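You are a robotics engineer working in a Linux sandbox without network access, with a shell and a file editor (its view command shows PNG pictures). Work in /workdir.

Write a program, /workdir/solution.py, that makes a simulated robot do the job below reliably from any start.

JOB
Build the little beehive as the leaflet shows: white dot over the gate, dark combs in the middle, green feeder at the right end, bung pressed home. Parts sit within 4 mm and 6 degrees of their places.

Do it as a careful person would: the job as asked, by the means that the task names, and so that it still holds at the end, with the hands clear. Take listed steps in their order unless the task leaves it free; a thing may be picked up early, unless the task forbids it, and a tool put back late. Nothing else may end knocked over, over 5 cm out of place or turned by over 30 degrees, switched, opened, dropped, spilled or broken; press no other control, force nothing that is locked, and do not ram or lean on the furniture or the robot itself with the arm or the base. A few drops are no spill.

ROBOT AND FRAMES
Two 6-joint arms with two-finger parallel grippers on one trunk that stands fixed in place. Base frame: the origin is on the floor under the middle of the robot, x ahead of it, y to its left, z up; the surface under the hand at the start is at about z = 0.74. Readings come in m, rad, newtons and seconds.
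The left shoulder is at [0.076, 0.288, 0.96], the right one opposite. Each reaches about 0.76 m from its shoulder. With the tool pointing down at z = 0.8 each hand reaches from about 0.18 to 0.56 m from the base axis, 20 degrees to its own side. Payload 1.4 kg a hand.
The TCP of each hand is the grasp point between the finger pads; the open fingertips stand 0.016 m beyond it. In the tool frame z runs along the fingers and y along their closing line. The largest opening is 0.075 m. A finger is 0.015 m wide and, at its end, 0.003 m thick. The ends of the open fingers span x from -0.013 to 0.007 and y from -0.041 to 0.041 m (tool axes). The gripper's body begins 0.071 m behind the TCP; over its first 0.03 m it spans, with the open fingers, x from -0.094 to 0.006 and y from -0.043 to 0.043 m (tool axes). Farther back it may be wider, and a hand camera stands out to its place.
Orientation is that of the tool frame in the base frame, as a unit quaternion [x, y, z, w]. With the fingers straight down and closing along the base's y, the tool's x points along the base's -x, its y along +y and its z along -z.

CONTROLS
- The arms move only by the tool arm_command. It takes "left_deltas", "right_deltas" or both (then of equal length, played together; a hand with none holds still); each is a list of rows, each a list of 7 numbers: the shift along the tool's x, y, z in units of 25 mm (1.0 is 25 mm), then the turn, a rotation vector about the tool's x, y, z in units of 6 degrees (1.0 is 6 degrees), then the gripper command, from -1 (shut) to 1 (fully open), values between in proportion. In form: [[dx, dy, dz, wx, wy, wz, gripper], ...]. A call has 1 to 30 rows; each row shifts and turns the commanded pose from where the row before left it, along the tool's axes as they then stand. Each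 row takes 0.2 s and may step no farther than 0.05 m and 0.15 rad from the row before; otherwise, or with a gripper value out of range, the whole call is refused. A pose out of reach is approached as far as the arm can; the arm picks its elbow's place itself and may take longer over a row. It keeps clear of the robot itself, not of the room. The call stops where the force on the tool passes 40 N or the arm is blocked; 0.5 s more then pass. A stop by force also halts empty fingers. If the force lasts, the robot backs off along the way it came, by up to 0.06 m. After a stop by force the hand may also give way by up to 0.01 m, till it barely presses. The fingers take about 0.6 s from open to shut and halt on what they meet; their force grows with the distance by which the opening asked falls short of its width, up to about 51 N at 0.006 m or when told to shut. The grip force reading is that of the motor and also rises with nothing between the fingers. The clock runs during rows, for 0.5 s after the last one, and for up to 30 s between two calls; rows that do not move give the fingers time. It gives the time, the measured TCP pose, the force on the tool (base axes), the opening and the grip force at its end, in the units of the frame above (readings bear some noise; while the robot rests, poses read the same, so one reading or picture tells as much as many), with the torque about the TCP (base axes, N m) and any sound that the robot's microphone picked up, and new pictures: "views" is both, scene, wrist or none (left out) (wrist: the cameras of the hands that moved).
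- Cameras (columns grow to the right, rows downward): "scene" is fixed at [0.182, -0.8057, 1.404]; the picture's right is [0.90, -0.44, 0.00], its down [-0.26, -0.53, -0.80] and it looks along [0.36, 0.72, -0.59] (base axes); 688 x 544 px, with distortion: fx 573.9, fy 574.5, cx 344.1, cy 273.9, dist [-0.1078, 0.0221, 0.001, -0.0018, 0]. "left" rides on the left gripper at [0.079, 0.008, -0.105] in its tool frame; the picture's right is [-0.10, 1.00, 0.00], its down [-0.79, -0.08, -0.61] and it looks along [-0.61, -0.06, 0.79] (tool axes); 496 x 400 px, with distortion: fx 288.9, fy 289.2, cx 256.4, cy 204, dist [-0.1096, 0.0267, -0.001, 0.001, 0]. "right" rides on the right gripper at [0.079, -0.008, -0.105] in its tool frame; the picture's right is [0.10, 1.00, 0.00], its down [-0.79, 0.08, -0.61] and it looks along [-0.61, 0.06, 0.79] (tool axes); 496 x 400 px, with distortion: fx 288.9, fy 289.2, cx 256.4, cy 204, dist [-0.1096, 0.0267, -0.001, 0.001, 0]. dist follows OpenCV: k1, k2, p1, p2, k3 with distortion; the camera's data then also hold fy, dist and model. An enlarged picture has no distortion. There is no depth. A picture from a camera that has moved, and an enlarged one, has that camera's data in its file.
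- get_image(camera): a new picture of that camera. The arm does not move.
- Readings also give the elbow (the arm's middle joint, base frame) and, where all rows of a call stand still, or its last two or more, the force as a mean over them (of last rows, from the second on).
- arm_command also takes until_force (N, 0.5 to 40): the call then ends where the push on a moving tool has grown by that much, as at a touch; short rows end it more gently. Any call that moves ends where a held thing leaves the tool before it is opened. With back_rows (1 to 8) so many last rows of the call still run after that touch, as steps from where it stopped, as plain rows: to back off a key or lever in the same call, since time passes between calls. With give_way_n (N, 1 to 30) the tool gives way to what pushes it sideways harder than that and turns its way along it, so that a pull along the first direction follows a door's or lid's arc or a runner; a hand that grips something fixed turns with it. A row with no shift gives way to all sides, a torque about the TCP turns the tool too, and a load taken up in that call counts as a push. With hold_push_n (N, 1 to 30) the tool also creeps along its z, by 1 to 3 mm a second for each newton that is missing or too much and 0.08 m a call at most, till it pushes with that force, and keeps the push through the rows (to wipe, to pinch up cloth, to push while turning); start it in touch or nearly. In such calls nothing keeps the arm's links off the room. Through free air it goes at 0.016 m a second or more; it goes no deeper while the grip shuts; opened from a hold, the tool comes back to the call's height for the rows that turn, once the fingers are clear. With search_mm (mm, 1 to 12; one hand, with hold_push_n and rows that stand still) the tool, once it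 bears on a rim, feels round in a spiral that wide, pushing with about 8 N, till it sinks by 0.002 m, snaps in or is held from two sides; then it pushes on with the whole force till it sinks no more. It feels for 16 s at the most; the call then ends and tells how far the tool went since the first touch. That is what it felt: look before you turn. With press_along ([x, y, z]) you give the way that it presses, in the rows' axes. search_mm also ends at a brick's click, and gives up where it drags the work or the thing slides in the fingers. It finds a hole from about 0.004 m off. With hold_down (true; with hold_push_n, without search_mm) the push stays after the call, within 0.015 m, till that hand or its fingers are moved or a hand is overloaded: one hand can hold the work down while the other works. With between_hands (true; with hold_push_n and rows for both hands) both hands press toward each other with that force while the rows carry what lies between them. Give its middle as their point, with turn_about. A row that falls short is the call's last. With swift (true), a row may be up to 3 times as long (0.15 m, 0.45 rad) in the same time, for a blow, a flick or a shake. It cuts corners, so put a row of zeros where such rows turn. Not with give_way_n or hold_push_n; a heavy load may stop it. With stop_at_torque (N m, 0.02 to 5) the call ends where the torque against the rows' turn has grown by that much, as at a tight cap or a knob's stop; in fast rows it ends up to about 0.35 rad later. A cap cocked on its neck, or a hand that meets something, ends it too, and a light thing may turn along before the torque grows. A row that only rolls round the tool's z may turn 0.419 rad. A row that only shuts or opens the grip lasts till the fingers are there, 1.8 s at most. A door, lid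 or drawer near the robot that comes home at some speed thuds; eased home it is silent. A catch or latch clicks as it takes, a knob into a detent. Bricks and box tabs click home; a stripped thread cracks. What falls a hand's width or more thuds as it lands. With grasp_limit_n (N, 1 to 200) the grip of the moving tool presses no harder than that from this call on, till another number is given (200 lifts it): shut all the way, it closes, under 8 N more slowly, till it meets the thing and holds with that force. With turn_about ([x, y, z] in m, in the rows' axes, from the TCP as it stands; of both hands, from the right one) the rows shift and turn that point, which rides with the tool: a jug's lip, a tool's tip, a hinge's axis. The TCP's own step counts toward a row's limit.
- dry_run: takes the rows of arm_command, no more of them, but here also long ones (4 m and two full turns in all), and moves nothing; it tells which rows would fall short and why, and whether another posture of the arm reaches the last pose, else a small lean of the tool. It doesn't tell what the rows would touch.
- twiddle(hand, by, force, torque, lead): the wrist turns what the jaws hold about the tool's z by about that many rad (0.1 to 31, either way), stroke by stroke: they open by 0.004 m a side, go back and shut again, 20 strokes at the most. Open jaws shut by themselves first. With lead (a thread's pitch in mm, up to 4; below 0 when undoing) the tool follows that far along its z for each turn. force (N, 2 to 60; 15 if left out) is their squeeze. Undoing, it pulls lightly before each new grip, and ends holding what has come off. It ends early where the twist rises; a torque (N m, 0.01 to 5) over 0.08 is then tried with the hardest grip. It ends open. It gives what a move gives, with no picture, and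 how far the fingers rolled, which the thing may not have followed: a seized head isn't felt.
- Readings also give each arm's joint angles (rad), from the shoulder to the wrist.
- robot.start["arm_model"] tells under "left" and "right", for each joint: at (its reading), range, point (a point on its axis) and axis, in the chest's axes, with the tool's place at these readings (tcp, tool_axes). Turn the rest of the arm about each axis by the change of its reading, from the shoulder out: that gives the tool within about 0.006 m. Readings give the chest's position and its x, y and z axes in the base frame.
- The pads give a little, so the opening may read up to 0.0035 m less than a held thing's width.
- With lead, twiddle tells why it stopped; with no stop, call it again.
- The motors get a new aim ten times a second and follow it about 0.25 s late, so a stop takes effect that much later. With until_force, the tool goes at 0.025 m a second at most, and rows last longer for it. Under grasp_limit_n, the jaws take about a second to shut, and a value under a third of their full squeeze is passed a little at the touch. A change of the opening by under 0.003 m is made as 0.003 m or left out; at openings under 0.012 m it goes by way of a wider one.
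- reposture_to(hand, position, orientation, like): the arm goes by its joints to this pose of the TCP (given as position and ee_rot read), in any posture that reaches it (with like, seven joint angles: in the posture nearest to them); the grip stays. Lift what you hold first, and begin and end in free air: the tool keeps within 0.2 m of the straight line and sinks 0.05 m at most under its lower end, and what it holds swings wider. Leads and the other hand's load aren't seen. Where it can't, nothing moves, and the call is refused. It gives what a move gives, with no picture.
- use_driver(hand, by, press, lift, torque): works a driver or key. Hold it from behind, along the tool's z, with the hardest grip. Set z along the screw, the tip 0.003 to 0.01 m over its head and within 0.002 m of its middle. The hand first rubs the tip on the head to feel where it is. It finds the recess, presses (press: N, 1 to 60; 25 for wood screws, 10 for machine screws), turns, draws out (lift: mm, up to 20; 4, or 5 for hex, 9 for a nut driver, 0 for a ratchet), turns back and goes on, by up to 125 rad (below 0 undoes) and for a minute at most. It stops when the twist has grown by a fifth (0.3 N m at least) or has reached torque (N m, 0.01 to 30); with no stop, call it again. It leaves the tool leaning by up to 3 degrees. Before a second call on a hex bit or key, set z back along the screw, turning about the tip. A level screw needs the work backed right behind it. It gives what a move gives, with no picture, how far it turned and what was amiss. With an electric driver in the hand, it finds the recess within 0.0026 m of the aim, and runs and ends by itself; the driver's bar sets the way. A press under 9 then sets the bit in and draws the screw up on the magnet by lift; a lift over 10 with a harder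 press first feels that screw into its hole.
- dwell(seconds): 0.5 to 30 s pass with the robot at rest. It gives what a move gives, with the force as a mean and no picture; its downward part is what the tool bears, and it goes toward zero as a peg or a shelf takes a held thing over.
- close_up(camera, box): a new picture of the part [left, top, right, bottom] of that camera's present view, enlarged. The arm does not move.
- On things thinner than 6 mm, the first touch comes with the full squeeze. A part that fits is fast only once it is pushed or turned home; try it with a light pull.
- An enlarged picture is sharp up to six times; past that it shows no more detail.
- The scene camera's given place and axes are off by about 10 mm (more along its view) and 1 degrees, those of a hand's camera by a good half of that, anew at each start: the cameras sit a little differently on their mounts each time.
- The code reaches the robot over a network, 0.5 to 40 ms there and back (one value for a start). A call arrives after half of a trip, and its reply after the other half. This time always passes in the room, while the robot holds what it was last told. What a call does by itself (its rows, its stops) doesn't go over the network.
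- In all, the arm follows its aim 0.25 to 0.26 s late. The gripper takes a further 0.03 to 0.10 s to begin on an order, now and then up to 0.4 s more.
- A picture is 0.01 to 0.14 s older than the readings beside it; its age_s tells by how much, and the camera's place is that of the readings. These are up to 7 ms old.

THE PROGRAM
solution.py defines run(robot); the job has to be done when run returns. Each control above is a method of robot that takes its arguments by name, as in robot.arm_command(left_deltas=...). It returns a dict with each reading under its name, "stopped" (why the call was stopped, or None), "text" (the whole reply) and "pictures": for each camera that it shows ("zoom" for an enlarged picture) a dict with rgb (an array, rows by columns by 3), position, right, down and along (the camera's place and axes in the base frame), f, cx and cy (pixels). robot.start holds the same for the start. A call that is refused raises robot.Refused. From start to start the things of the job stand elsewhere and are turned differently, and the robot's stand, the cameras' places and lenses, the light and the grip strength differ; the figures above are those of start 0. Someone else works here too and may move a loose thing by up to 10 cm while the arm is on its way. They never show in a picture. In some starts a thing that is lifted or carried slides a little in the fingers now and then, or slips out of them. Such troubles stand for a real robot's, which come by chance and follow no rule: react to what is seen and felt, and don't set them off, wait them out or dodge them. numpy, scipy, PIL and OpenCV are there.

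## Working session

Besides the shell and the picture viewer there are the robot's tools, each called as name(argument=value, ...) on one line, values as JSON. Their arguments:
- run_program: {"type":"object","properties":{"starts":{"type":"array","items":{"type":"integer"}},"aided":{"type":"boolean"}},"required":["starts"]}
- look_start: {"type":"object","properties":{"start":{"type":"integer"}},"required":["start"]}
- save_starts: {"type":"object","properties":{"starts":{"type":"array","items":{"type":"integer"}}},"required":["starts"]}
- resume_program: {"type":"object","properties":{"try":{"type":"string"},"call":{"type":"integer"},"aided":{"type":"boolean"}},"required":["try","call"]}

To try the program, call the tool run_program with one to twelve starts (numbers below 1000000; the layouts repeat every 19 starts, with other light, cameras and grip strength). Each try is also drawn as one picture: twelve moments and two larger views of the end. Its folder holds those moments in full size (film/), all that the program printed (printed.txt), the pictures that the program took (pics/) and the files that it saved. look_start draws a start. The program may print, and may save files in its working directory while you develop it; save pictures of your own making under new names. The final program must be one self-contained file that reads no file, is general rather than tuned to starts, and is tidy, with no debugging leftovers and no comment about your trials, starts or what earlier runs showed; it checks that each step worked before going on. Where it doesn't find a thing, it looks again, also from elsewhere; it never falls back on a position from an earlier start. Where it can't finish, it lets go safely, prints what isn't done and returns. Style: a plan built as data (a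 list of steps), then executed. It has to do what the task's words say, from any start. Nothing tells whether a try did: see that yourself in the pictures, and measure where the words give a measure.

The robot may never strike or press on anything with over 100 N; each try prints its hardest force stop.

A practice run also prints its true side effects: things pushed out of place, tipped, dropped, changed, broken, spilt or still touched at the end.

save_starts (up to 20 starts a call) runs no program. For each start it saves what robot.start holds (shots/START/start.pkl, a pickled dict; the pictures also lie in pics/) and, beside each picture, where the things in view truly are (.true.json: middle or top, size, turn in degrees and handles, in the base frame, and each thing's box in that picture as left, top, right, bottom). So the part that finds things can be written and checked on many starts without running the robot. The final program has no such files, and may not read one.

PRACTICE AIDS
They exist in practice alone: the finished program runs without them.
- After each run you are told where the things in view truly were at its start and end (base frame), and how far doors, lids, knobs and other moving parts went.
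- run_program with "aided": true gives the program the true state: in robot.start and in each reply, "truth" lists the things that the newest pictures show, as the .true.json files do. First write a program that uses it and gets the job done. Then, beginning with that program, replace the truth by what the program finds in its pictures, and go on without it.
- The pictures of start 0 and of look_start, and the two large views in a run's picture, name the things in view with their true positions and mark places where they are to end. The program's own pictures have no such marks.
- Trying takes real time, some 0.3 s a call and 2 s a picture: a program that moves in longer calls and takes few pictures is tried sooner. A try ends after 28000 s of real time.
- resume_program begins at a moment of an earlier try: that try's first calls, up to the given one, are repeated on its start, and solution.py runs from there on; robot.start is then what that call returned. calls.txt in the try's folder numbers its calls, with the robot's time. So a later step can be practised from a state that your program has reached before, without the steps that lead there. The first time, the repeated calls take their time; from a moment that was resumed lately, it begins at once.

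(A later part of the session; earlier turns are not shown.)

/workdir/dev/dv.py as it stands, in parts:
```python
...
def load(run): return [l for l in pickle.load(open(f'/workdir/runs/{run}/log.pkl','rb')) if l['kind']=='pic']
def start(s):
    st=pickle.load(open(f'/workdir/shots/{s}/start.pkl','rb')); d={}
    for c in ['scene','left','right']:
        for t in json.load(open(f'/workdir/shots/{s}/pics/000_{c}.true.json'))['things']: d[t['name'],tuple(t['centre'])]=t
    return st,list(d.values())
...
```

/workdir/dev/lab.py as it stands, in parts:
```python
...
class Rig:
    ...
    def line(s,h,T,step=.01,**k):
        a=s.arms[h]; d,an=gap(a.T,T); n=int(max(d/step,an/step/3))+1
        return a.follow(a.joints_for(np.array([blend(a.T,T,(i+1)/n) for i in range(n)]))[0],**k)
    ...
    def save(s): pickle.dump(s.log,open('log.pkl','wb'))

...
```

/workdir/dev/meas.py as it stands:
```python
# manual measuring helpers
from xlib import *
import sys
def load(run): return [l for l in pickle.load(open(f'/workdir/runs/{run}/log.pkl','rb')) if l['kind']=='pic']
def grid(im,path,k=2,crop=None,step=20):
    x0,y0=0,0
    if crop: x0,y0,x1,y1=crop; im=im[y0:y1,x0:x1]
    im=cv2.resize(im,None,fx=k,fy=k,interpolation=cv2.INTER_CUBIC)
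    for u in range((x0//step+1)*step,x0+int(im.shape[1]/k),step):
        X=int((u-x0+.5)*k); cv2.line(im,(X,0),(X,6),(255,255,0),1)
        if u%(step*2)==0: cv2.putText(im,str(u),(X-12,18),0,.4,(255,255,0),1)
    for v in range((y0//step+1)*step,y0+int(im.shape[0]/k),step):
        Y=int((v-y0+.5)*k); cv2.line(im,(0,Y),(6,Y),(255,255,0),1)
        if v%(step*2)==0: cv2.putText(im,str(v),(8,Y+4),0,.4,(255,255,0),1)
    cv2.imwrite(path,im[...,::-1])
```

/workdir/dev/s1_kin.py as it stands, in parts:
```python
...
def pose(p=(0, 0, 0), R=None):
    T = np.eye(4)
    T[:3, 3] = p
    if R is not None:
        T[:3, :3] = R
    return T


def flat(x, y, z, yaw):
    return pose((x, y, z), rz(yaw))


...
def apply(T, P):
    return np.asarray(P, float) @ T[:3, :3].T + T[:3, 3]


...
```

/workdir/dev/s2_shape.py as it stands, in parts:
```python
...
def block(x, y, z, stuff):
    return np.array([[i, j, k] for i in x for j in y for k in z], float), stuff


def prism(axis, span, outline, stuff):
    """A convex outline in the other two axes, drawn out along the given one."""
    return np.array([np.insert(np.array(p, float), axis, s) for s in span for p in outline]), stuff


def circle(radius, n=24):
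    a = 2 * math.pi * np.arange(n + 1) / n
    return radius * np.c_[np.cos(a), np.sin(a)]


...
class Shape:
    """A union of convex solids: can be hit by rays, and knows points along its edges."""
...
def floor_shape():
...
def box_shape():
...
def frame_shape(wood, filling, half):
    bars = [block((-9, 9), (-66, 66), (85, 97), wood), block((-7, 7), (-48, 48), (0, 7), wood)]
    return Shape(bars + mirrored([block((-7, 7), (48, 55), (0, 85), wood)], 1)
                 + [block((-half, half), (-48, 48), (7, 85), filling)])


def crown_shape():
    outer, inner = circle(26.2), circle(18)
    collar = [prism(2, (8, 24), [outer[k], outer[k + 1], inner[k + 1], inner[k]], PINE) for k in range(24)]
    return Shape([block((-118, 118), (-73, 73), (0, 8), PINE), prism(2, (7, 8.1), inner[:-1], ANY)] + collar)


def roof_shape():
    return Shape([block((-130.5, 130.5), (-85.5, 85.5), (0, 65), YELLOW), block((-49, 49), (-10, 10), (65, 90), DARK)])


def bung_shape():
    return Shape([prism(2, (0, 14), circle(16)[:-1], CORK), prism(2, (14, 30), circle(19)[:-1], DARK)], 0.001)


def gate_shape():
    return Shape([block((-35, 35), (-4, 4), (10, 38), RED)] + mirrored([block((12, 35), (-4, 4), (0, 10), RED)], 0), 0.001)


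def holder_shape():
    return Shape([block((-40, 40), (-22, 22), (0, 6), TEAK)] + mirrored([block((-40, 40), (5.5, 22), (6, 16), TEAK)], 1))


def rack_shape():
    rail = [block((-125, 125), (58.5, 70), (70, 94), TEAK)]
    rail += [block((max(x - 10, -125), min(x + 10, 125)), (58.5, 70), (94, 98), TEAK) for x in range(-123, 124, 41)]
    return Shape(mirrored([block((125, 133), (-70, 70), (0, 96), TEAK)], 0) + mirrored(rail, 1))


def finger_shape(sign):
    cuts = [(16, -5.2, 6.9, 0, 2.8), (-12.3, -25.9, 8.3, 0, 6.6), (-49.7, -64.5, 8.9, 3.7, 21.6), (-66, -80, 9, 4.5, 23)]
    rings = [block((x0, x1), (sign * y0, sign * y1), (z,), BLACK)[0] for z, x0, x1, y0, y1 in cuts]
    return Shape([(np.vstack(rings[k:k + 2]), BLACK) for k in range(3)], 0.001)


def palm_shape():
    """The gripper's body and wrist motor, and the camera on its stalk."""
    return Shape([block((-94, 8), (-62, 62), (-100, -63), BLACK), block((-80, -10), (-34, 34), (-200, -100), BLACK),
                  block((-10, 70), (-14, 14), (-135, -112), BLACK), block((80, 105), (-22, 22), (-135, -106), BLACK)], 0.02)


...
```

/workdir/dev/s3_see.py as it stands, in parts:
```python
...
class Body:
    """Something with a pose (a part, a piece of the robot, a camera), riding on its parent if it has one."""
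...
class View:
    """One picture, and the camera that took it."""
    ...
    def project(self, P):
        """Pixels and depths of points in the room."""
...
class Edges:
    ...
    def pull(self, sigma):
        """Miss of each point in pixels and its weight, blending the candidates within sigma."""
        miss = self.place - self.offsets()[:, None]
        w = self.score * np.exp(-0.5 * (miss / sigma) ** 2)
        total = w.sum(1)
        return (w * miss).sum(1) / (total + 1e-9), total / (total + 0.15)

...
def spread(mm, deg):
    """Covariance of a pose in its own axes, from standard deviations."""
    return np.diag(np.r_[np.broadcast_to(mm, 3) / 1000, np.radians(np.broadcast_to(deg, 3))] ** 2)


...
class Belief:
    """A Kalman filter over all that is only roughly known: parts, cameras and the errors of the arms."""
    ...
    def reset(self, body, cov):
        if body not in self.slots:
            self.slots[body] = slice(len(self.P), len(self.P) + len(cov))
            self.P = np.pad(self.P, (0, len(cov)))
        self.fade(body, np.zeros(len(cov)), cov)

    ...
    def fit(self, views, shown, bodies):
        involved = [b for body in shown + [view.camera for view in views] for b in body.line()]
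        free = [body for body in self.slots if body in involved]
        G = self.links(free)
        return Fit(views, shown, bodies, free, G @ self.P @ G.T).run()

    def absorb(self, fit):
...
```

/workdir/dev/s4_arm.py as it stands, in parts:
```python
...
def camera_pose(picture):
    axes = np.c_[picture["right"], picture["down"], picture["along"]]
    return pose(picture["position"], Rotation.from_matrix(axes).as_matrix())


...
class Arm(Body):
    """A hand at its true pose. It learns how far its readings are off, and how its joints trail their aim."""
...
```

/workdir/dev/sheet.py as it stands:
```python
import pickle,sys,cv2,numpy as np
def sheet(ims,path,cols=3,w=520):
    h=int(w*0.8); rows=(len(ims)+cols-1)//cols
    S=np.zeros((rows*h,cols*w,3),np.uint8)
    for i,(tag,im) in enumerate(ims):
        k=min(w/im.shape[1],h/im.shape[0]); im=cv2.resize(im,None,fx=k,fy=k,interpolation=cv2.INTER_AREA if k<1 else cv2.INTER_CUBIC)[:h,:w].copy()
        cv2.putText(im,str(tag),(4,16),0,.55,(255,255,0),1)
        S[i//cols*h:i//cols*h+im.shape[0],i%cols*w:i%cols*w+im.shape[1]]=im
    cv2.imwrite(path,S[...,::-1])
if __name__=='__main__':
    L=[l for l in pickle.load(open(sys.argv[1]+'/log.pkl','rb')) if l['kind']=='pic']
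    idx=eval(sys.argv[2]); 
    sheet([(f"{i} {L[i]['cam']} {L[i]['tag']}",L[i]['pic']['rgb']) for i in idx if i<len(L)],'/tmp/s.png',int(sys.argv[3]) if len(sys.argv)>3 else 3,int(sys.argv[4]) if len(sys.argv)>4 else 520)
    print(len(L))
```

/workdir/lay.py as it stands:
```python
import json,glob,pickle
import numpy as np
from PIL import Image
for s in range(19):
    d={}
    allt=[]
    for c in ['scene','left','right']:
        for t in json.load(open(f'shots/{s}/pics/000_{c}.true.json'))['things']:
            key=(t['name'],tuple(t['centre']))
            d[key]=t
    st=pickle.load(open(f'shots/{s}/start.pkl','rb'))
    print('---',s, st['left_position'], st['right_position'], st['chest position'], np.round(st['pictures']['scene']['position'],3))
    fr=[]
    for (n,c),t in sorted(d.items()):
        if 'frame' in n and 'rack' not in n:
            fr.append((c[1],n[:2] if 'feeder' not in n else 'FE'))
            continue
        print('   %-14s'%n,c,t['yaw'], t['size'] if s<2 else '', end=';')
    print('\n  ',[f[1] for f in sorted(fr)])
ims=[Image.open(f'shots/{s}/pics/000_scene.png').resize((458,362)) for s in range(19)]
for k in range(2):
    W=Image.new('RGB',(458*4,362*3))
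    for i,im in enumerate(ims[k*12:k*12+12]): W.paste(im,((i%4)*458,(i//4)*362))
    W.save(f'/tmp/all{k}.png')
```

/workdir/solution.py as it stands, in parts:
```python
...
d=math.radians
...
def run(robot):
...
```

View /tmp/s.png

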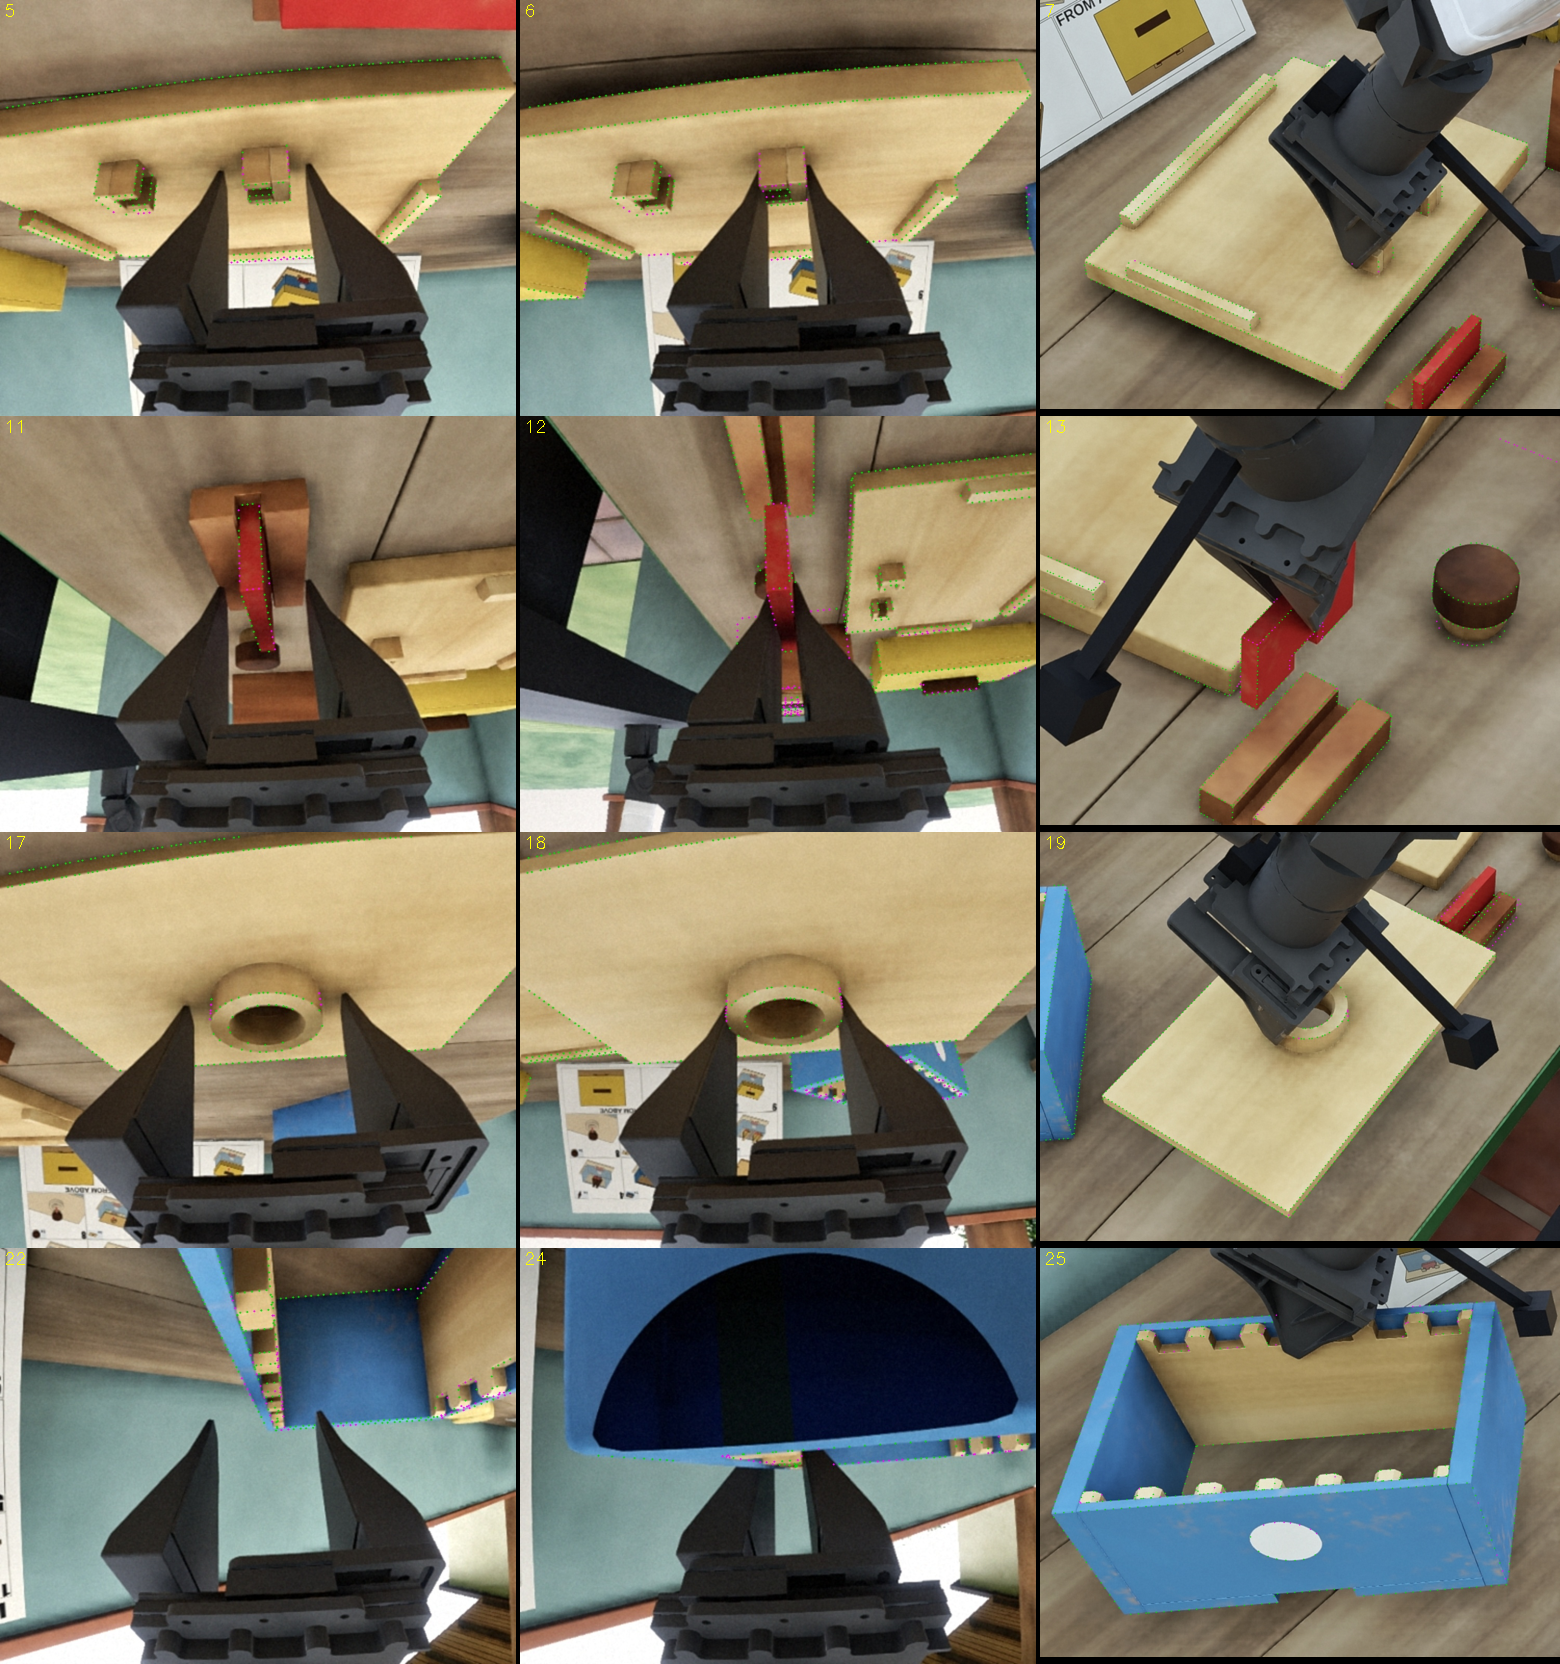

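View /workdir/start0/pics/000_scene.png

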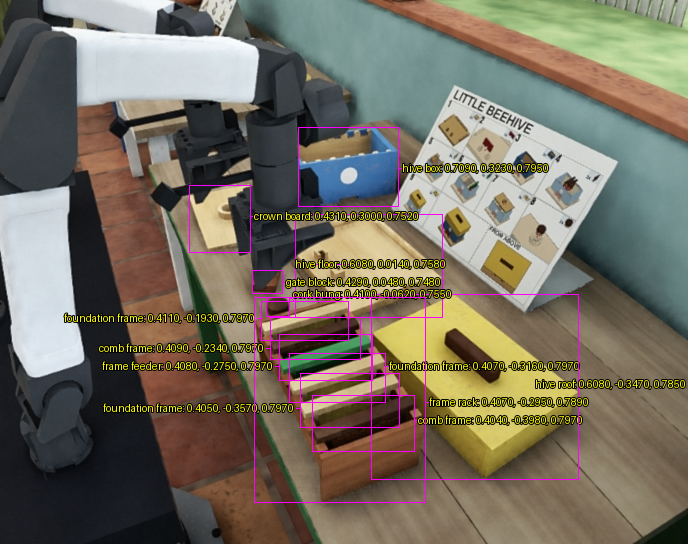

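```bash
cd /workdir/dev; python3 - <<'E'
from dv import *
for s in range(19):
    st,T=start(s)
    o=f'{s:2d} '
    for n,k in (('hive floor','F'),('hive box','B'),('hive roof','R'),('frame rack','K'),('crown board','C'),('entrance gate','G'),('cork bung','U'),('leaflet','L')):
        t=[t for t in T if n in t['name']]
        o+=f"{k}({t[0]['centre'][0]*100:.0f},{t[0]['centre'][1]*100:.0f},{t[0]['yaw']:.0f}) " if t else k+'- '
    print(o, np.round(np.array(st['pictures']['scene']['position'])*100).astype(int), np.round(np.array(st['left_position'])*100).astype(int),np.round(np.array(st['right_position'])*100).astype(int))
print(set(t['name'] for s in range(19) for t in start(s)[1]))
print([t for t in start(1)[1] if 'leaf' in t['name']])
E
cat /workdir/runs/009_start9/printed.txt | cut -c1-1500 | tail -12
```

```text
 0 F(61,1,-86) B(71,32,-7) R(61,-35,-82) K(41,-30,-92) C(43,30,-94) G(43,5,-120) U(41,-6,-102) L-  [ 18 -81 140] [32  8 96] [ 33 -21  98]
 1 F(57,-2,9) B(59,34,88) R(58,-34,-79) K(36,-30,-88) C(40,32,-88) G(36,12,-87) U(35,-4,42) L-  [  6 -78 142] [27  6 96] [ 33 -22  99]
 2 F(62,6,-80) B(71,45,-137) R(62,-28,-94) K(40,-27,-91) C(47,36,-98) G(41,15,-94) U(37,-1,-134) L-  [  1 -90 171] [31 12 96] [ 34 -20  96]
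 3 F(65,1,-95) B(70,39,89) R(82,-30,-2) K(45,-23,-90) C(50,39,-103) G(48,10,-86) U(40,-0,-118) L-  [   4 -107  220] [32 10 96] [ 35 -17  96]
 4 F(67,0,98) B(70,33,70) R(70,-34,90) K(46,-24,-93) C(47,38,-80) G(47,19,-118) U(44,-0,174) L-  [ 39 -62 169] [30 15 98] [ 26 -47  96]
 5 F(62,5,-88) B(61,37,-83) R(66,-38,124) K(41,-25,-96) C(42,34,-94) G(43,6,-83) U(43,-3,-151) L-  [ 13 -75 159] [30 14 96] [ 30 -14 101]
 6 F(62,4,-83) B(71,46,13) R(60,-27,-79) K(40,-26,-90) C(46,41,-82) G(45,12,-87) U(42,-2,-63) L-  [  0 -62 142] [ 30  13 101] [ 30 -14 100]
 7 F(58,21,-84) B(67,51,-94) R(65,-13,103) K(44,-12,-87) C(46,57,-107) G(38,24,-93) U(39,6,34) L-  [ 16 -45 169] [31 24 99] [ 30 -40  96]
 8 F(66,5,-88) B(74,38,59) R(78,-31,175) K(52,-29,-93) C(53,34,-90) G(48,10,-88) U(48,-8,69) L-  [ 16 -69 203] [31 13 99] [ 26 -47 100]
 9 F(54,10,-85) B(64,51,-140) R(65,-27,7) K(38,-20,-86) C(36,38,-88) G(38,16,-89) U(36,4,-30) L-  [ -1  79 161] [31 13 96] [ 30 -13  96]
10 F(56,18,-94) B(60,48,-88) R(59,-15,-99) K(37,-14,-96) C(38,57,-96) G(34,19,-104) U(39,5,107) L-  [ 12 -41 173] [33 33 96] [ 30 -40  96]
11 F(55,2,-89) B(60,36,15) R(61,-29,-78) K(37,-30,-92) C(36,30,-94) G(38,-4,-91) U(30,-1,93) L-  [ -20 -123  193] [26  6 99] [ 28 -18 102]
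12 F(66,0,87) B(69,39,-110) R(74,-39,-57) K(48,-32,-92) C(47,34,-84) G(48,-0,-72) U(42,-15,13) L-  [ 27 -57 180] [31 11 96] [ 24 -49  96]
13 F(60,-1,-16) B(71,36,-103) R(71,-42,-124) K(43,-34,-94) C(46,36,-122) G(39,1,-62) U(37,-10,-130) L-  [  9 -66 170] [27  6 96] [ 34 -20  96]
14 F(55,5,-86) B(61,35,-92) R(57,-27,-89) K(38,-29,-86) C(41,42,81) G(37,8,-97) U(30,3,-84) L-  [  0 -94 167] [31 12 96] [ 29 -16 101]
15 F(60,6,167) B(66,34,-84) R(66,-24,-86) K(47,-30,-95) C(47,41,-89) G(36,10,-73) U(46,-11,-37) L-  [ 23 -60 163] [31 13 99] [ 26 -47  96]
16 F(70,10,-96) B(72,49,74) R(75,-34,-84) K(52,-24,-98) C(51,40,-91) G(53,15,-95) U(50,2,134) L-  [ 28 -63 169] [35 19 96] [ 27 -46 100]
17 F(67,0,85) B(71,37,11) R(70,-34,-100) K(47,-31,-87) C(46,31,-91) G(49,11,-54) U(43,0,-114) L-  [ 47 -72 163] [26  7 99] [ 25 -49 102]
18 F(65,-1,167) B(76,32,-175) R(64,-39,-85) K(45,-31,-90) C(50,35,-84) G(43,-2,-98) U(42,-12,88) L-  [ 36 -71 161] [26  6 96] [ 25 -49  96]
{'hive box', 'cork bung', 'gate block', 'hive floor', 'comb frame', 'entrance gate', 'foundation frame', 'frame rack', 'hive roof', 'crown board', 'frame feeder'}
[]
```

```bash
cd /workdir; grep -l -i leaflet -r runs shots start0 --include=*.json --include=*.txt | head; python3 - <<'E'
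import pickle,glob
names=set()
for f in glob.glob('/workdir/runs/*/log.pkl'):
    for l in pickle.load(open(f,'rb')):
        for t in (l.get('truth') or []):
            if t['name'] not in names: names.add(t['name']); print(t)
E
cat dev/modfit.py | head -70; cat dev/xlib.py | head -30; cat runs/009_start9/calls.txt | tail -3; ls runs/009_start9/pics | head -5
```

```text
{'name': 'hive floor', 'centre': [0.55, 0.019, 0.758], 'size': [0.262, 0.206, 0.036], 'yaw': -89.0, 'tilt': 0, 'foot_top_z': [0.74, 0.776]}
{'name': 'entrance gate', 'centre': [0.382, -0.042, 0.765], 'size': [0.07, 0.008, 0.038], 'yaw': -91.0, 'tilt': 0, 'foot_top_z': [0.746, 0.784]}
{'name': 'hive box', 'centre': [0.599, 0.364, 0.795], 'size': [0.236, 0.146, 0.11], 'yaw': 15.0, 'tilt': 0, 'foot_top_z': [0.74, 0.85]}
{'name': 'foundation frame', 'centre': [0.377, -0.199, 0.797], 'size': [0.018, 0.132, 0.097], 'yaw': -92.0, 'tilt': 0, 'foot_top_z': [0.749, 0.846]}
{'name': 'comb frame', 'centre': [0.375, -0.24, 0.797], 'size': [0.02, 0.132, 0.097], 'yaw': -92.0, 'tilt': 0, 'foot_top_z': [0.749, 0.846]}
{'name': 'frame feeder', 'centre': [0.374, -0.281, 0.797], 'size': [0.022, 0.132, 0.097], 'yaw': -92.0, 'tilt': 0, 'foot_top_z': [0.749, 0.846]}
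{'name': 'crown board', 'centre': [0.363, 0.295, 0.752], 'size': [0.236, 0.146, 0.024], 'yaw': -94.0, 'tilt': 0, 'foot_top_z': [0.74, 0.764]}
{'name': 'hive roof', 'centre': [0.607, -0.288, 0.785], 'size': [0.261, 0.171, 0.09], 'yaw': -78.0, 'tilt': 0, 'foot_top_z': [0.74, 0.83]}
{'name': 'cork bung', 'centre': [0.297, -0.013, 0.755], 'size': [0.038, 0.038, 0.03], 'yaw': 93.0, 'tilt': 0, 'foot_top_z': [0.74, 0.77]}
{'name': 'frame rack', 'centre': [0.373, -0.302, 0.789], 'size': [0.266, 0.14, 0.098], 'yaw': -92.0, 'tilt': 0, 'foot_top_z': [0.74, 0.838]}
{'name': 'gate block', 'centre': [0.382, -0.042, 0.748], 'size': [0.08, 0.044, 0.016], 'yaw': -91.0, 'tilt': 0, 'foot_top_z': [0.74, 0.756]}
{'name': 'leaflet', 'centre': [0.851, 0.027, 0.873], 'size': [0.42, 0.193, 0.265], 'yaw': -91.0, 'tilt': 0, 'foot_top_z': [0.74, 1.005]}
from s3_see import *
import models0 as M, pickle, sys
from meas import load
from sheet import sheet
NAMES=dict(floor='hive floor',box='hive box',crown='crown board',roof='hive roof',bung='cork bung',gateblock='gate block',rack='frame rack')
def campose(p):
    R=np.c_[p['right'],p['down'],p['along']]; u,_,v=np.linalg.svd(R); return pose(p['position'],u@v)
def overlay(v,E,k=2,sig=1.5):
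    im=cv2.resize(v.rgb,None,fx=k,fy=k,interpolation=cv2.INTER_CUBIC)
    for e in E:
        uv=v.project(apply(e.body.T,e.points))[0]
        w=e.pull(sig)[1] if hasattr(e,'score') else np.ones(e.count)
        for (u,vv),ww in zip(uv,w): cv2.circle(im,(int(((u+.5)*k-.5)*8),int(((vv+.5)*k-.5)*8)),13,(0,200,0) if ww>.5 else (255,0,255),-1,cv2.LINE_AA,3)
    return im
def nudge(T,d,about):
    return pose(about+rot(d[3:])@(T[:3,3]-about)+d[:3],rot(d[3:])@T[:3,:3])
def coarse(v,body,span):
    e=Edges(v,body,[body]); e.match(span,8)
    g=np.arange(-span,span+1,2.); D=np.stack(np.meshgrid(g,g),-1).reshape(-1,2)
    sc=[(e.score*np.exp(-.5*((e.place-(e.normal@d)[:,None])/4)**2)).max(1).sum() for d in D]
    d=D[np.argmax(sc)]/v.f
    C=v.camera.T; v.camera.T=pose(C[:3,3],C[:3,:3]@rot([d[1],-d[0],0]))
def fit(name,groups,P,free,sched,order=None):
    fn=getattr(M,name)
    for span,sigs,usep in sched:
        body=Body(name,Shape(fn(P)),np.eye(4)); fr=free if usep else []
        dV=np.array([(np.vstack([v for v,_ in fn({**P,k:P[k]+.01})])/1000-body.shape.verts)*100 for k in fr])
        EE=[]
        for gi,G in enumerate(groups):
            for v in G:
                e=Edges(v,body,[body],most=900)
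                if e.count<5: continue
                e.match(span); e.gi=gi; e.p0=e.points.copy()
                ed=body.shape.edges[body.shape.edge[e.index]]; t=body.shape.part[e.index][None,:,None]
                e.dP=dV[:,ed[:,0]]*(1-t)+dV[:,ed[:,1]]*t if len(fr) else np.zeros((0,e.count,3)); EE.append(e)
        n=6*len(groups)+len(fr); dp=np.zeros(len(fr))
        for sig in sigs:
            H=np.diag([1/.02**2]*3*0+sum([[1/.01**2]*3+[1/.05**2]*3 for _ in groups],[])+[1/1.5**2]*len(fr)); b=np.zeros(n)
            for e in EE:
                r,w=e.pull(sig); g,Pw=e.gradient(); J=np.zeros((e.count,n))
                J[:,6*e.gi:6*e.gi+6]=-np.c_[g,np.cross(Pw-body.shape.centre,g)]
                J[:,6*len(groups):]=np.einsum('kni,ni->nk',e.dP,g)
                w=w/sig**2; H+=J.T@(J*w[:,None]); b+=J.T@(w*r)
            d=np.linalg.solve(H,b); dp+=d[6*len(groups):]
            for gi,G in enumerate(groups): G[0].camera.T=nudge(G[0].camera.T,d[6*gi:6*gi+6],body.shape.centre)
            for e in EE: e.points=e.p0+np.einsum('k,kni->ni',dp,e.dP)
        for k,x in zip(fr,dp): P[k]+=x
    return EE
def groups_for(name,spec):
    G=[]
    for run,idxs in spec:
        L=load(run)
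        for idx in idxs:
            l=L[idx[0]]; t=[t for t in l['truth'] if t['name']==NAMES[name]][0]
            T=flat(*t['centre'][:2],.74,math.radians(t['yaw']))
            cam=Body('cam',None,inv(T)@campose(l['pic'])); cam.read=campose(l['pic']); cam.Tpart=T; cam.l=l
            G.append([View(L[i]['pic'],cam) for i in idx])
            for v,i in zip(G[-1],idx): v.tag=f'{run[:3]}:{i}'
    return G
def show(EE,idx=None,cols=3,w=620):
    sheet([(e.view.tag,overlay(e.view,[e])) for i,e in enumerate(EE) if idx is None or i in idx],'/tmp/s.png',cols,w)
# exploration helpers
from s1_kin import *
import pickle
CAMR={'left':rot([-0.4967,-0.5470,1.6010]),'right':rot([-0.5337,-0.4835,1.4148])}
CAMP={'left':np.array([0.0797,0.0083,-0.1046]),'right':np.array([0.0795,-0.0082,-0.1047])}
def meas(r,h): return pose(r[h+'_position'],Rotation.from_quat(r[h+'_ee_rot']).as_matrix())
class X:
    def __init__(s,robot):
        s.robot=robot; s.r=robot.start; s.log=[]
        s.cmd={h:fk(h,joints_of(h,s.r[h+'_joint angles'])) for h in SIDE}
        s.grip={h:s.r[h+'_finger_gap']/0.075*2-1 for h in SIDE}
    def q(s,h): return joints_of(h,s.r[h+'_joint angles'])
    def send(s,h,Ts,grip=None,**k):
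        if grip is not None: s.grip[h]=grip
        rows=[]
        for T in Ts:
            D=inv(s.cmd[h])@T; s.cmd[h]=T
            rows.append([float(v) for v in np.r_[D[:3,3]/0.025,rotvec(D[:3,:3])/math.radians(6),np.clip(s.grip[h],-1,1)]])
        for i in range(0,len(rows),30):
            s.r=s.robot.arm_command(**{h+'_deltas':rows[i:i+30]},**k)
            if s.r['stopped']: print('STOP',s.r['stopped']); break
        s.log.append(dict(kind='move',hand=h,cmd=s.cmd[h].copy(),r={k:v for k,v in s.r.items() if k not in('pictures','text')}))
        return s.r
    def goj(s,h,T,step=0.04,**k):
        q0=ik(h,s.cmd[h])[0]; q1,m=ik(h,T)
        if m<0: print('unreachable',m,np.round(q1,2)); return None
        n=1
        while True:
            Ts=[fk(h,q0+(q1-q0)*(i+1)/n) for i in range(n)]
            g=[gap(a,b) for a,b in zip([s.cmd[h]]+Ts,Ts)]
244 311.4 s arm_command
245 313.6 s arm_command
246 313.6 s get_image
000_left.json
000_left.png
000_right.json
000_right.png
000_scene.json
```

```bash
cd /workdir; python3 lay.py >/dev/null; python3 - <<'E'
from PIL import Image
ims=[Image.open(f'/workdir/shots/{s}/pics/000_scene.png').resize((516,408)) for s in (3,4,7,8,10,11,12,16,17)]
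W=Image.new('RGB',(516*3,408*3))
for i,im in enumerate(ims): W.paste(im,((i%3)*516,(i//3)*408))
W.save('/tmp/s.png')
E
```

```text
(no output)
```

View /tmp/s.png

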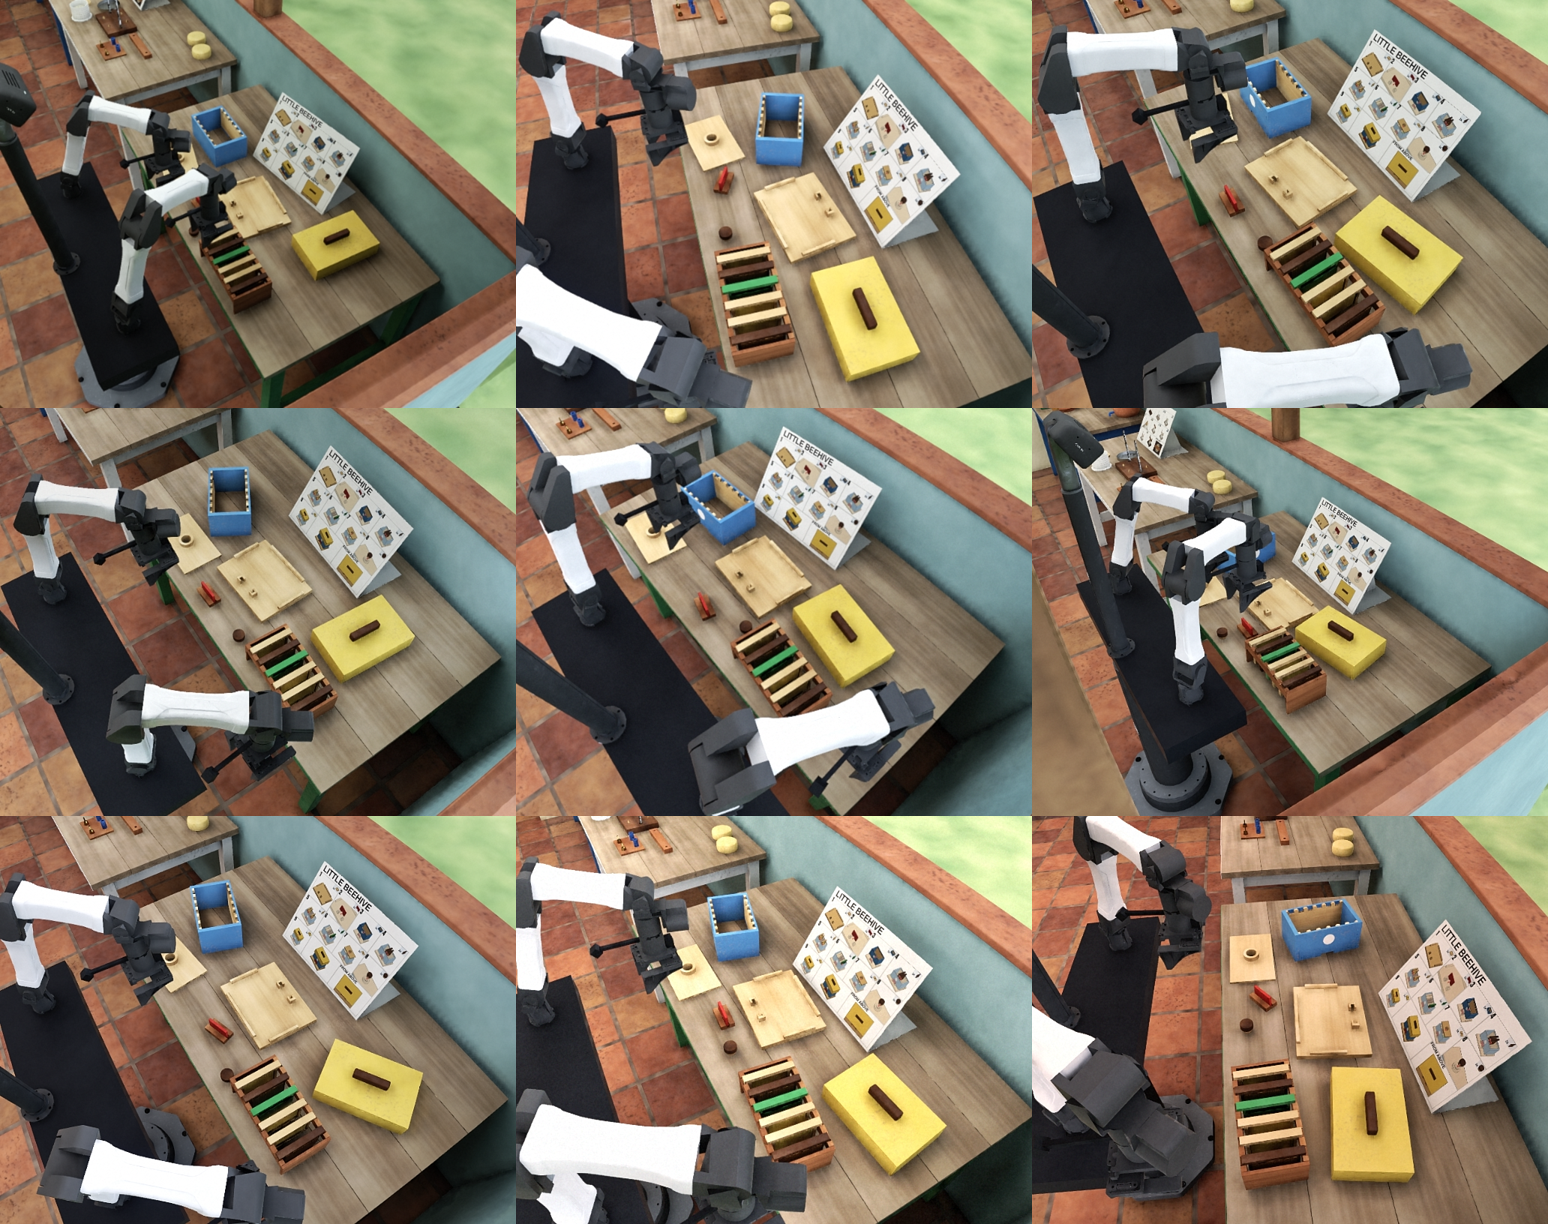

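```bash
cd /workdir/dev; cat > dv.py <<'E'
# offline helpers
from s4_arm import *
import pickle, json, sys, time
from sheet import sheet
np.set_printoptions(precision=2,suppress=True,linewidth=170)
SH={'hive floor':floor_shape(),'hive box':box_shape(),'crown board':crown_shape(),'hive roof':roof_shape(),'cork bung':bung_shape(),'entrance gate':gate_shape(),'gate block':holder_shape(),'frame rack':rack_shape(),
 'foundation frame':frame_shape(PINE,WAX,1),'comb frame':frame_shape(DARK,DARK,10),'frame feeder':frame_shape(GREEN,GREEN,11)}
def truebodies(truth):
    return [Body(t['name'],SH[t['name']],flat(*t['centre'][:2],t['foot_top_z'][0],math.radians(t['yaw']))) for t in truth if t['name'] in SH]
def overlay(v,E,k=2,sig=1.5,rad=11):
    im=cv2.resize(v.rgb,None,fx=k,fy=k,interpolation=cv2.INTER_CUBIC)
    for e in E:
        if e.view is not v: continue
        uv=v.project(apply(e.body.T,e.points))[0]
        w=e.pull(sig)[1] if hasattr(e,'score') else np.ones(e.count)
        for (u,vv),ww in zip(uv,w): cv2.circle(im,(int(((u+.5)*k-.5)*8),int(((vv+.5)*k-.5)*8)),rad,(0,220,0) if ww>.5 else (255,0,255),-1,cv2.LINE_AA,3)
    return im
def wire(v,bodies,k=2,im=None,col=(255,0,255),allb=None):
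    if im is None: im=cv2.resize(v.rgb,None,fx=k,fy=k,interpolation=cv2.INTER_CUBIC)
    for b in bodies:
        uv,z=v.project(apply(b.T,b.shape.verts))
        for i,j in b.shape.edges[:,:2]:
            if min(z[i],z[j])>.02: cv2.line(im,tuple((((uv[i]+.5)*k-.5)*8).astype(int)),tuple((((uv[j]+.5)*k-.5)*8).astype(int)),col,1,cv2.LINE_AA,3)
    return im
def load(run): return [l for l in pickle.load(open(f'/workdir/runs/{run}/log.pkl','rb')) if l['kind']=='pic']
def start(s):
    st=pickle.load(open(f'/workdir/shots/{s}/start.pkl','rb')); d={}
    for c in ['scene','left','right']:
        for t in json.load(open(f'/workdir/shots/{s}/pics/000_{c}.true.json'))['things']: d[t['name'],tuple(t['centre'])]=t
    return st,list(d.values())
class FakeRobot:
    def __init__(s,st): s.start=st
def calibrated(s):
    st,T=start(s); B=Belief(); cam=Body('scene',None,camera_pose(st['pictures']['scene'])); B.reset(cam,spread((10,10,18),1.2))
    arms=[Arm(h,FakeRobot(st),B,None) for h in SIDE]; v=View(st['pictures']['scene'],cam); parts=truebodies(T)
    table=Body('table',Shape([block((250,1100),(-700,800),(700,740),TABLE)],.05),np.eye(4))
    rob=[b for a in arms for b in [a]+a.fingers+a.limbs]
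    F=B.fit([v],parts,parts+[table]+rob); B.absorb(F)
    return st,v,parts,arms,F
E
cat > t13.py <<'E'
from dv import *
ims=[]
for s,c in ((4,(.934,.049,-87)),(11,(.851,.027,-91)),(1,(.841,.088,-93))):
    st,v,parts,arms,F=calibrated(s)
    L=Body('l',Shape([prism(0,(-210,210),[(-96.5,0),(-93,0),(47,263),(44,265)],WHITE),block((-150,150),(-90,96.5),(0,3),WHITE)]),flat(c[0],c[1],.74,math.radians(c[2])))
    im=wire(v,[L]+[b for a in arms for b in [a]+a.fingers+a.limbs],3); u=(v.project(L.T[:3,3]+[0,0,.1])[0]*3).astype(int)
    ims.append((s,im[max(0,u[1]-400):u[1]+400,max(0,u[0]-500):u[0]+500])); ims.append((s,im))
sheet(ims,'/tmp/s.png',2,760)
print({tuple(np.round(start(s)[0]['chest position'],3)) for s in range(19)})
E
python3 t13.py
```

```text
{(np.float64(0.0), np.float64(0.0), np.float64(0.96))}
```

View /tmp/s.png

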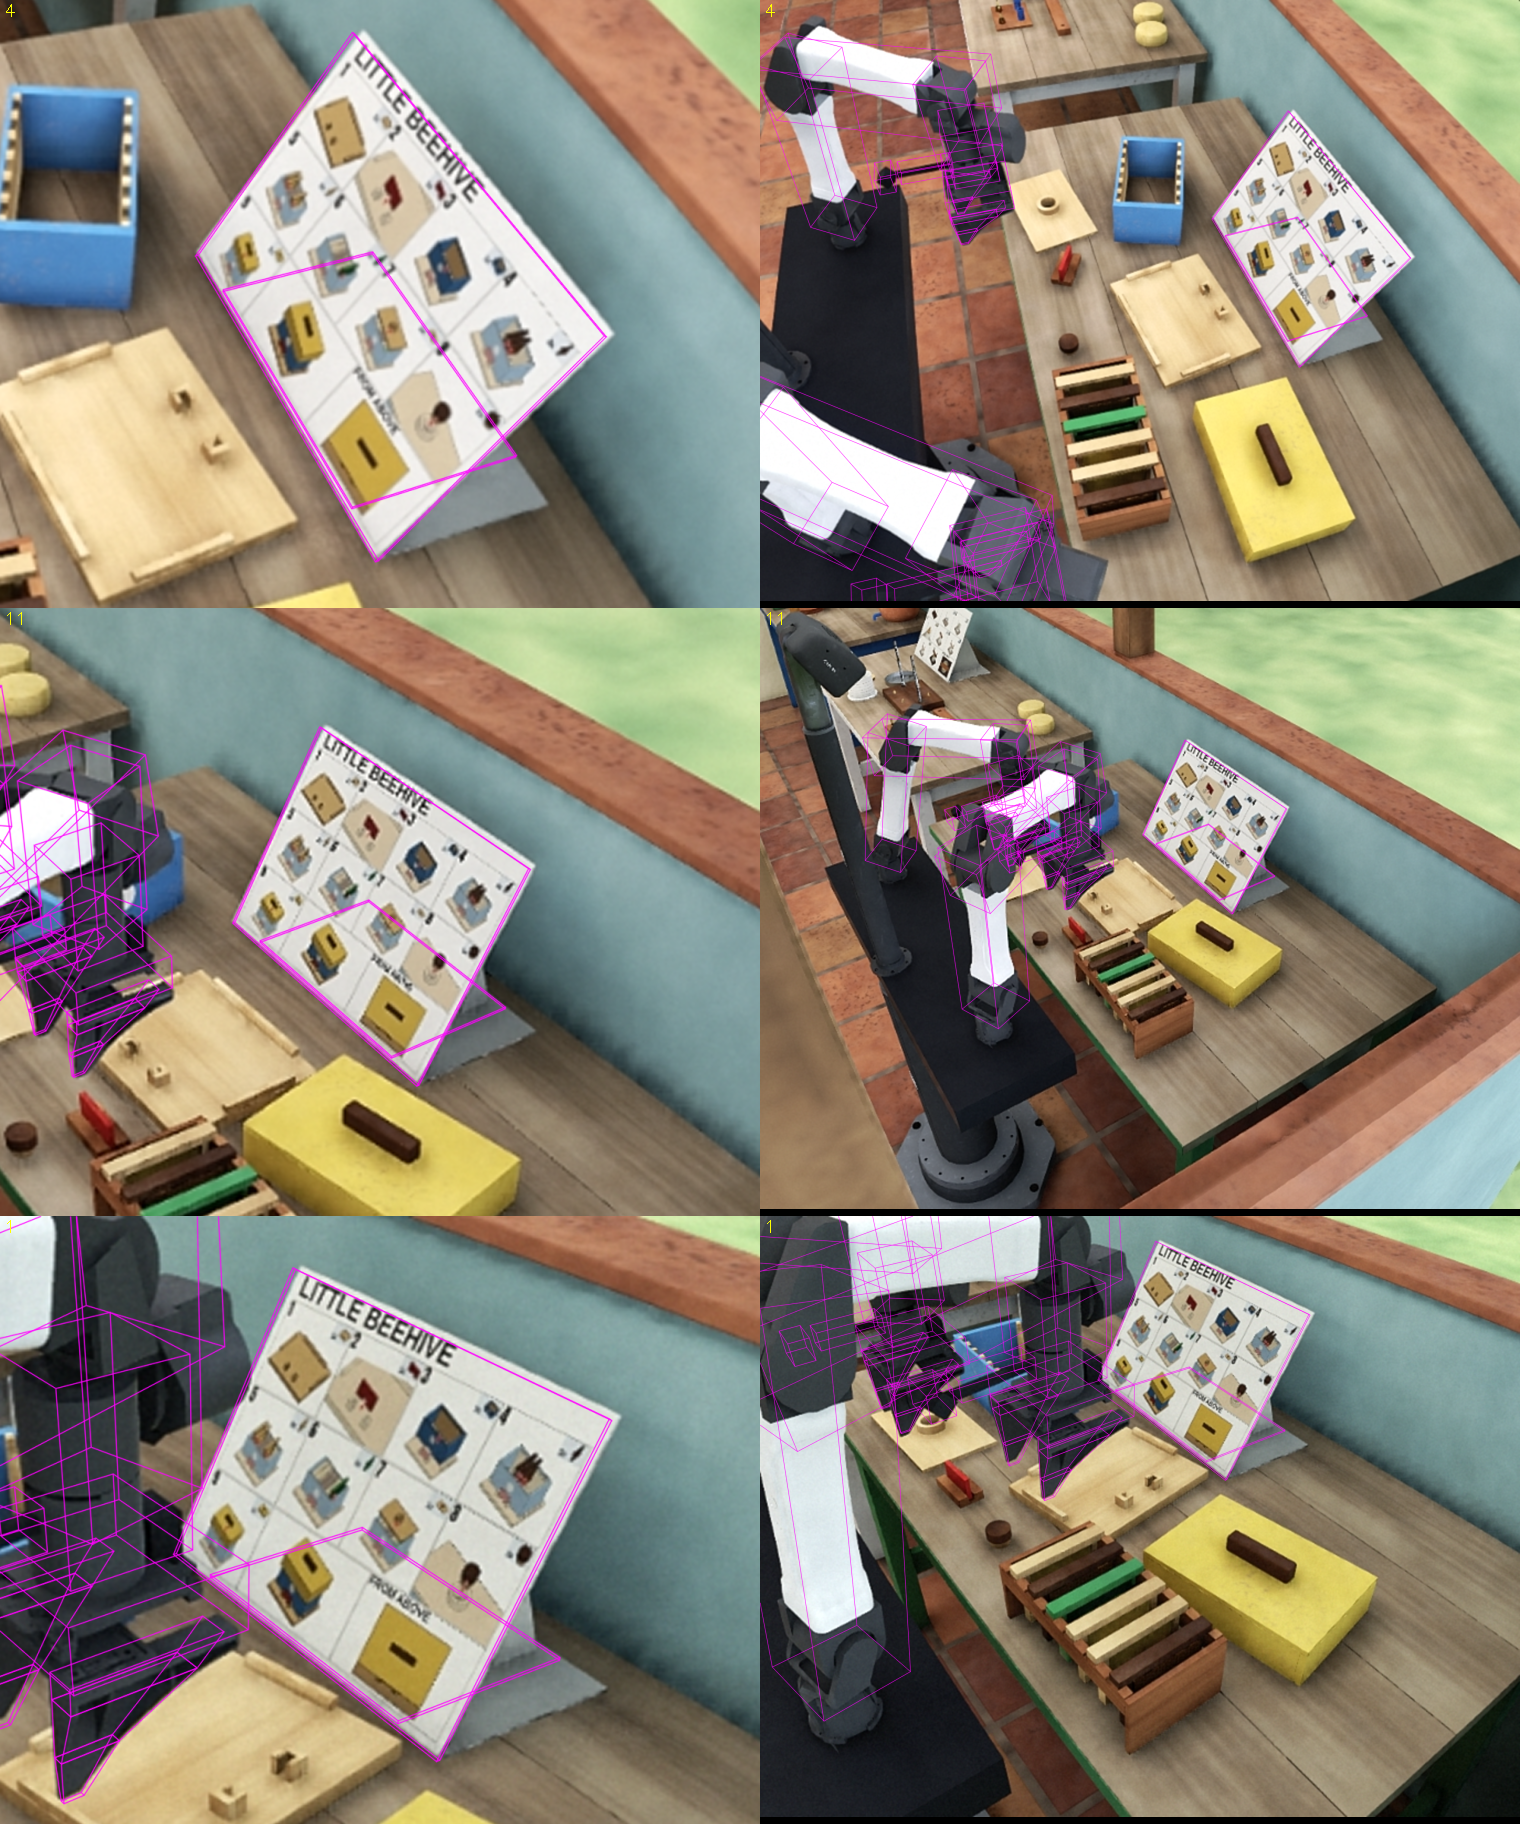

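```bash
cd /workdir/dev; cat > t14.py <<'E'
from dv import *
import os, lab
L=pickle.load(open('/workdir/runs/009_start9/log.pkl','rb'))
class Replay:
    def __init__(s):
        s.start,T=start(9); s.start['truth']=T; s.i=0
    def nxt(s): s.i+=1; return L[s.i-1]
    def arm_command(s,**k):
        l=s.nxt()
        assert l['kind']=='move'; return l['r']
    def get_image(s,camera,**k):
        l=s.nxt(); assert l['kind']=='pic'; return dict(pictures={'a':l['pic']},truth=l['truth'])
    close_up=get_image
os.makedirs('/tmp/rp',exist_ok=True); os.chdir('/tmp/rp')
out=[]
old=lab.Lab.fit
def fit(s,views,shown,tag,ok=.4):
    F=old(s,views,shown,tag,ok)
    if len(views)>1:
        out.append(dict(pic=L[s.robot.i-1]['pic'],cam=s.scene.T,hands={h:(a.T,a.gap,[l.T for l in a.limbs]) for h,a in s.arms.items()}))
        pickle.dump(out,open('/tmp/hands.pkl','wb'))
    return F
lab.Lab.fit=fit
sys.path.insert(0,'/workdir/runs/009_start9'); import solution
try: solution.run(Replay())
except AssertionError: print('diverged')
print(len(out))
E
python3 t14.py; cat > t15.py <<'E'
from dv import *
ims=[]
for o in pickle.load(open('/tmp/hands.pkl','rb'))[:4]:
    v=View(o['pic'],Body('c',None,o['cam'])); T,g,limbs=o['hands']['left']
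    B=[Body('p',palm_shape(),T)]+[Body('f',finger_shape(s),T@pose((0,s*g/2,0))) for s in(-1,1)]
    ims.append((0,wire(v,B,2)))
sheet(ims,'/tmp/s.png',2,780)
E
python3 t15.py
```

```text
9
```

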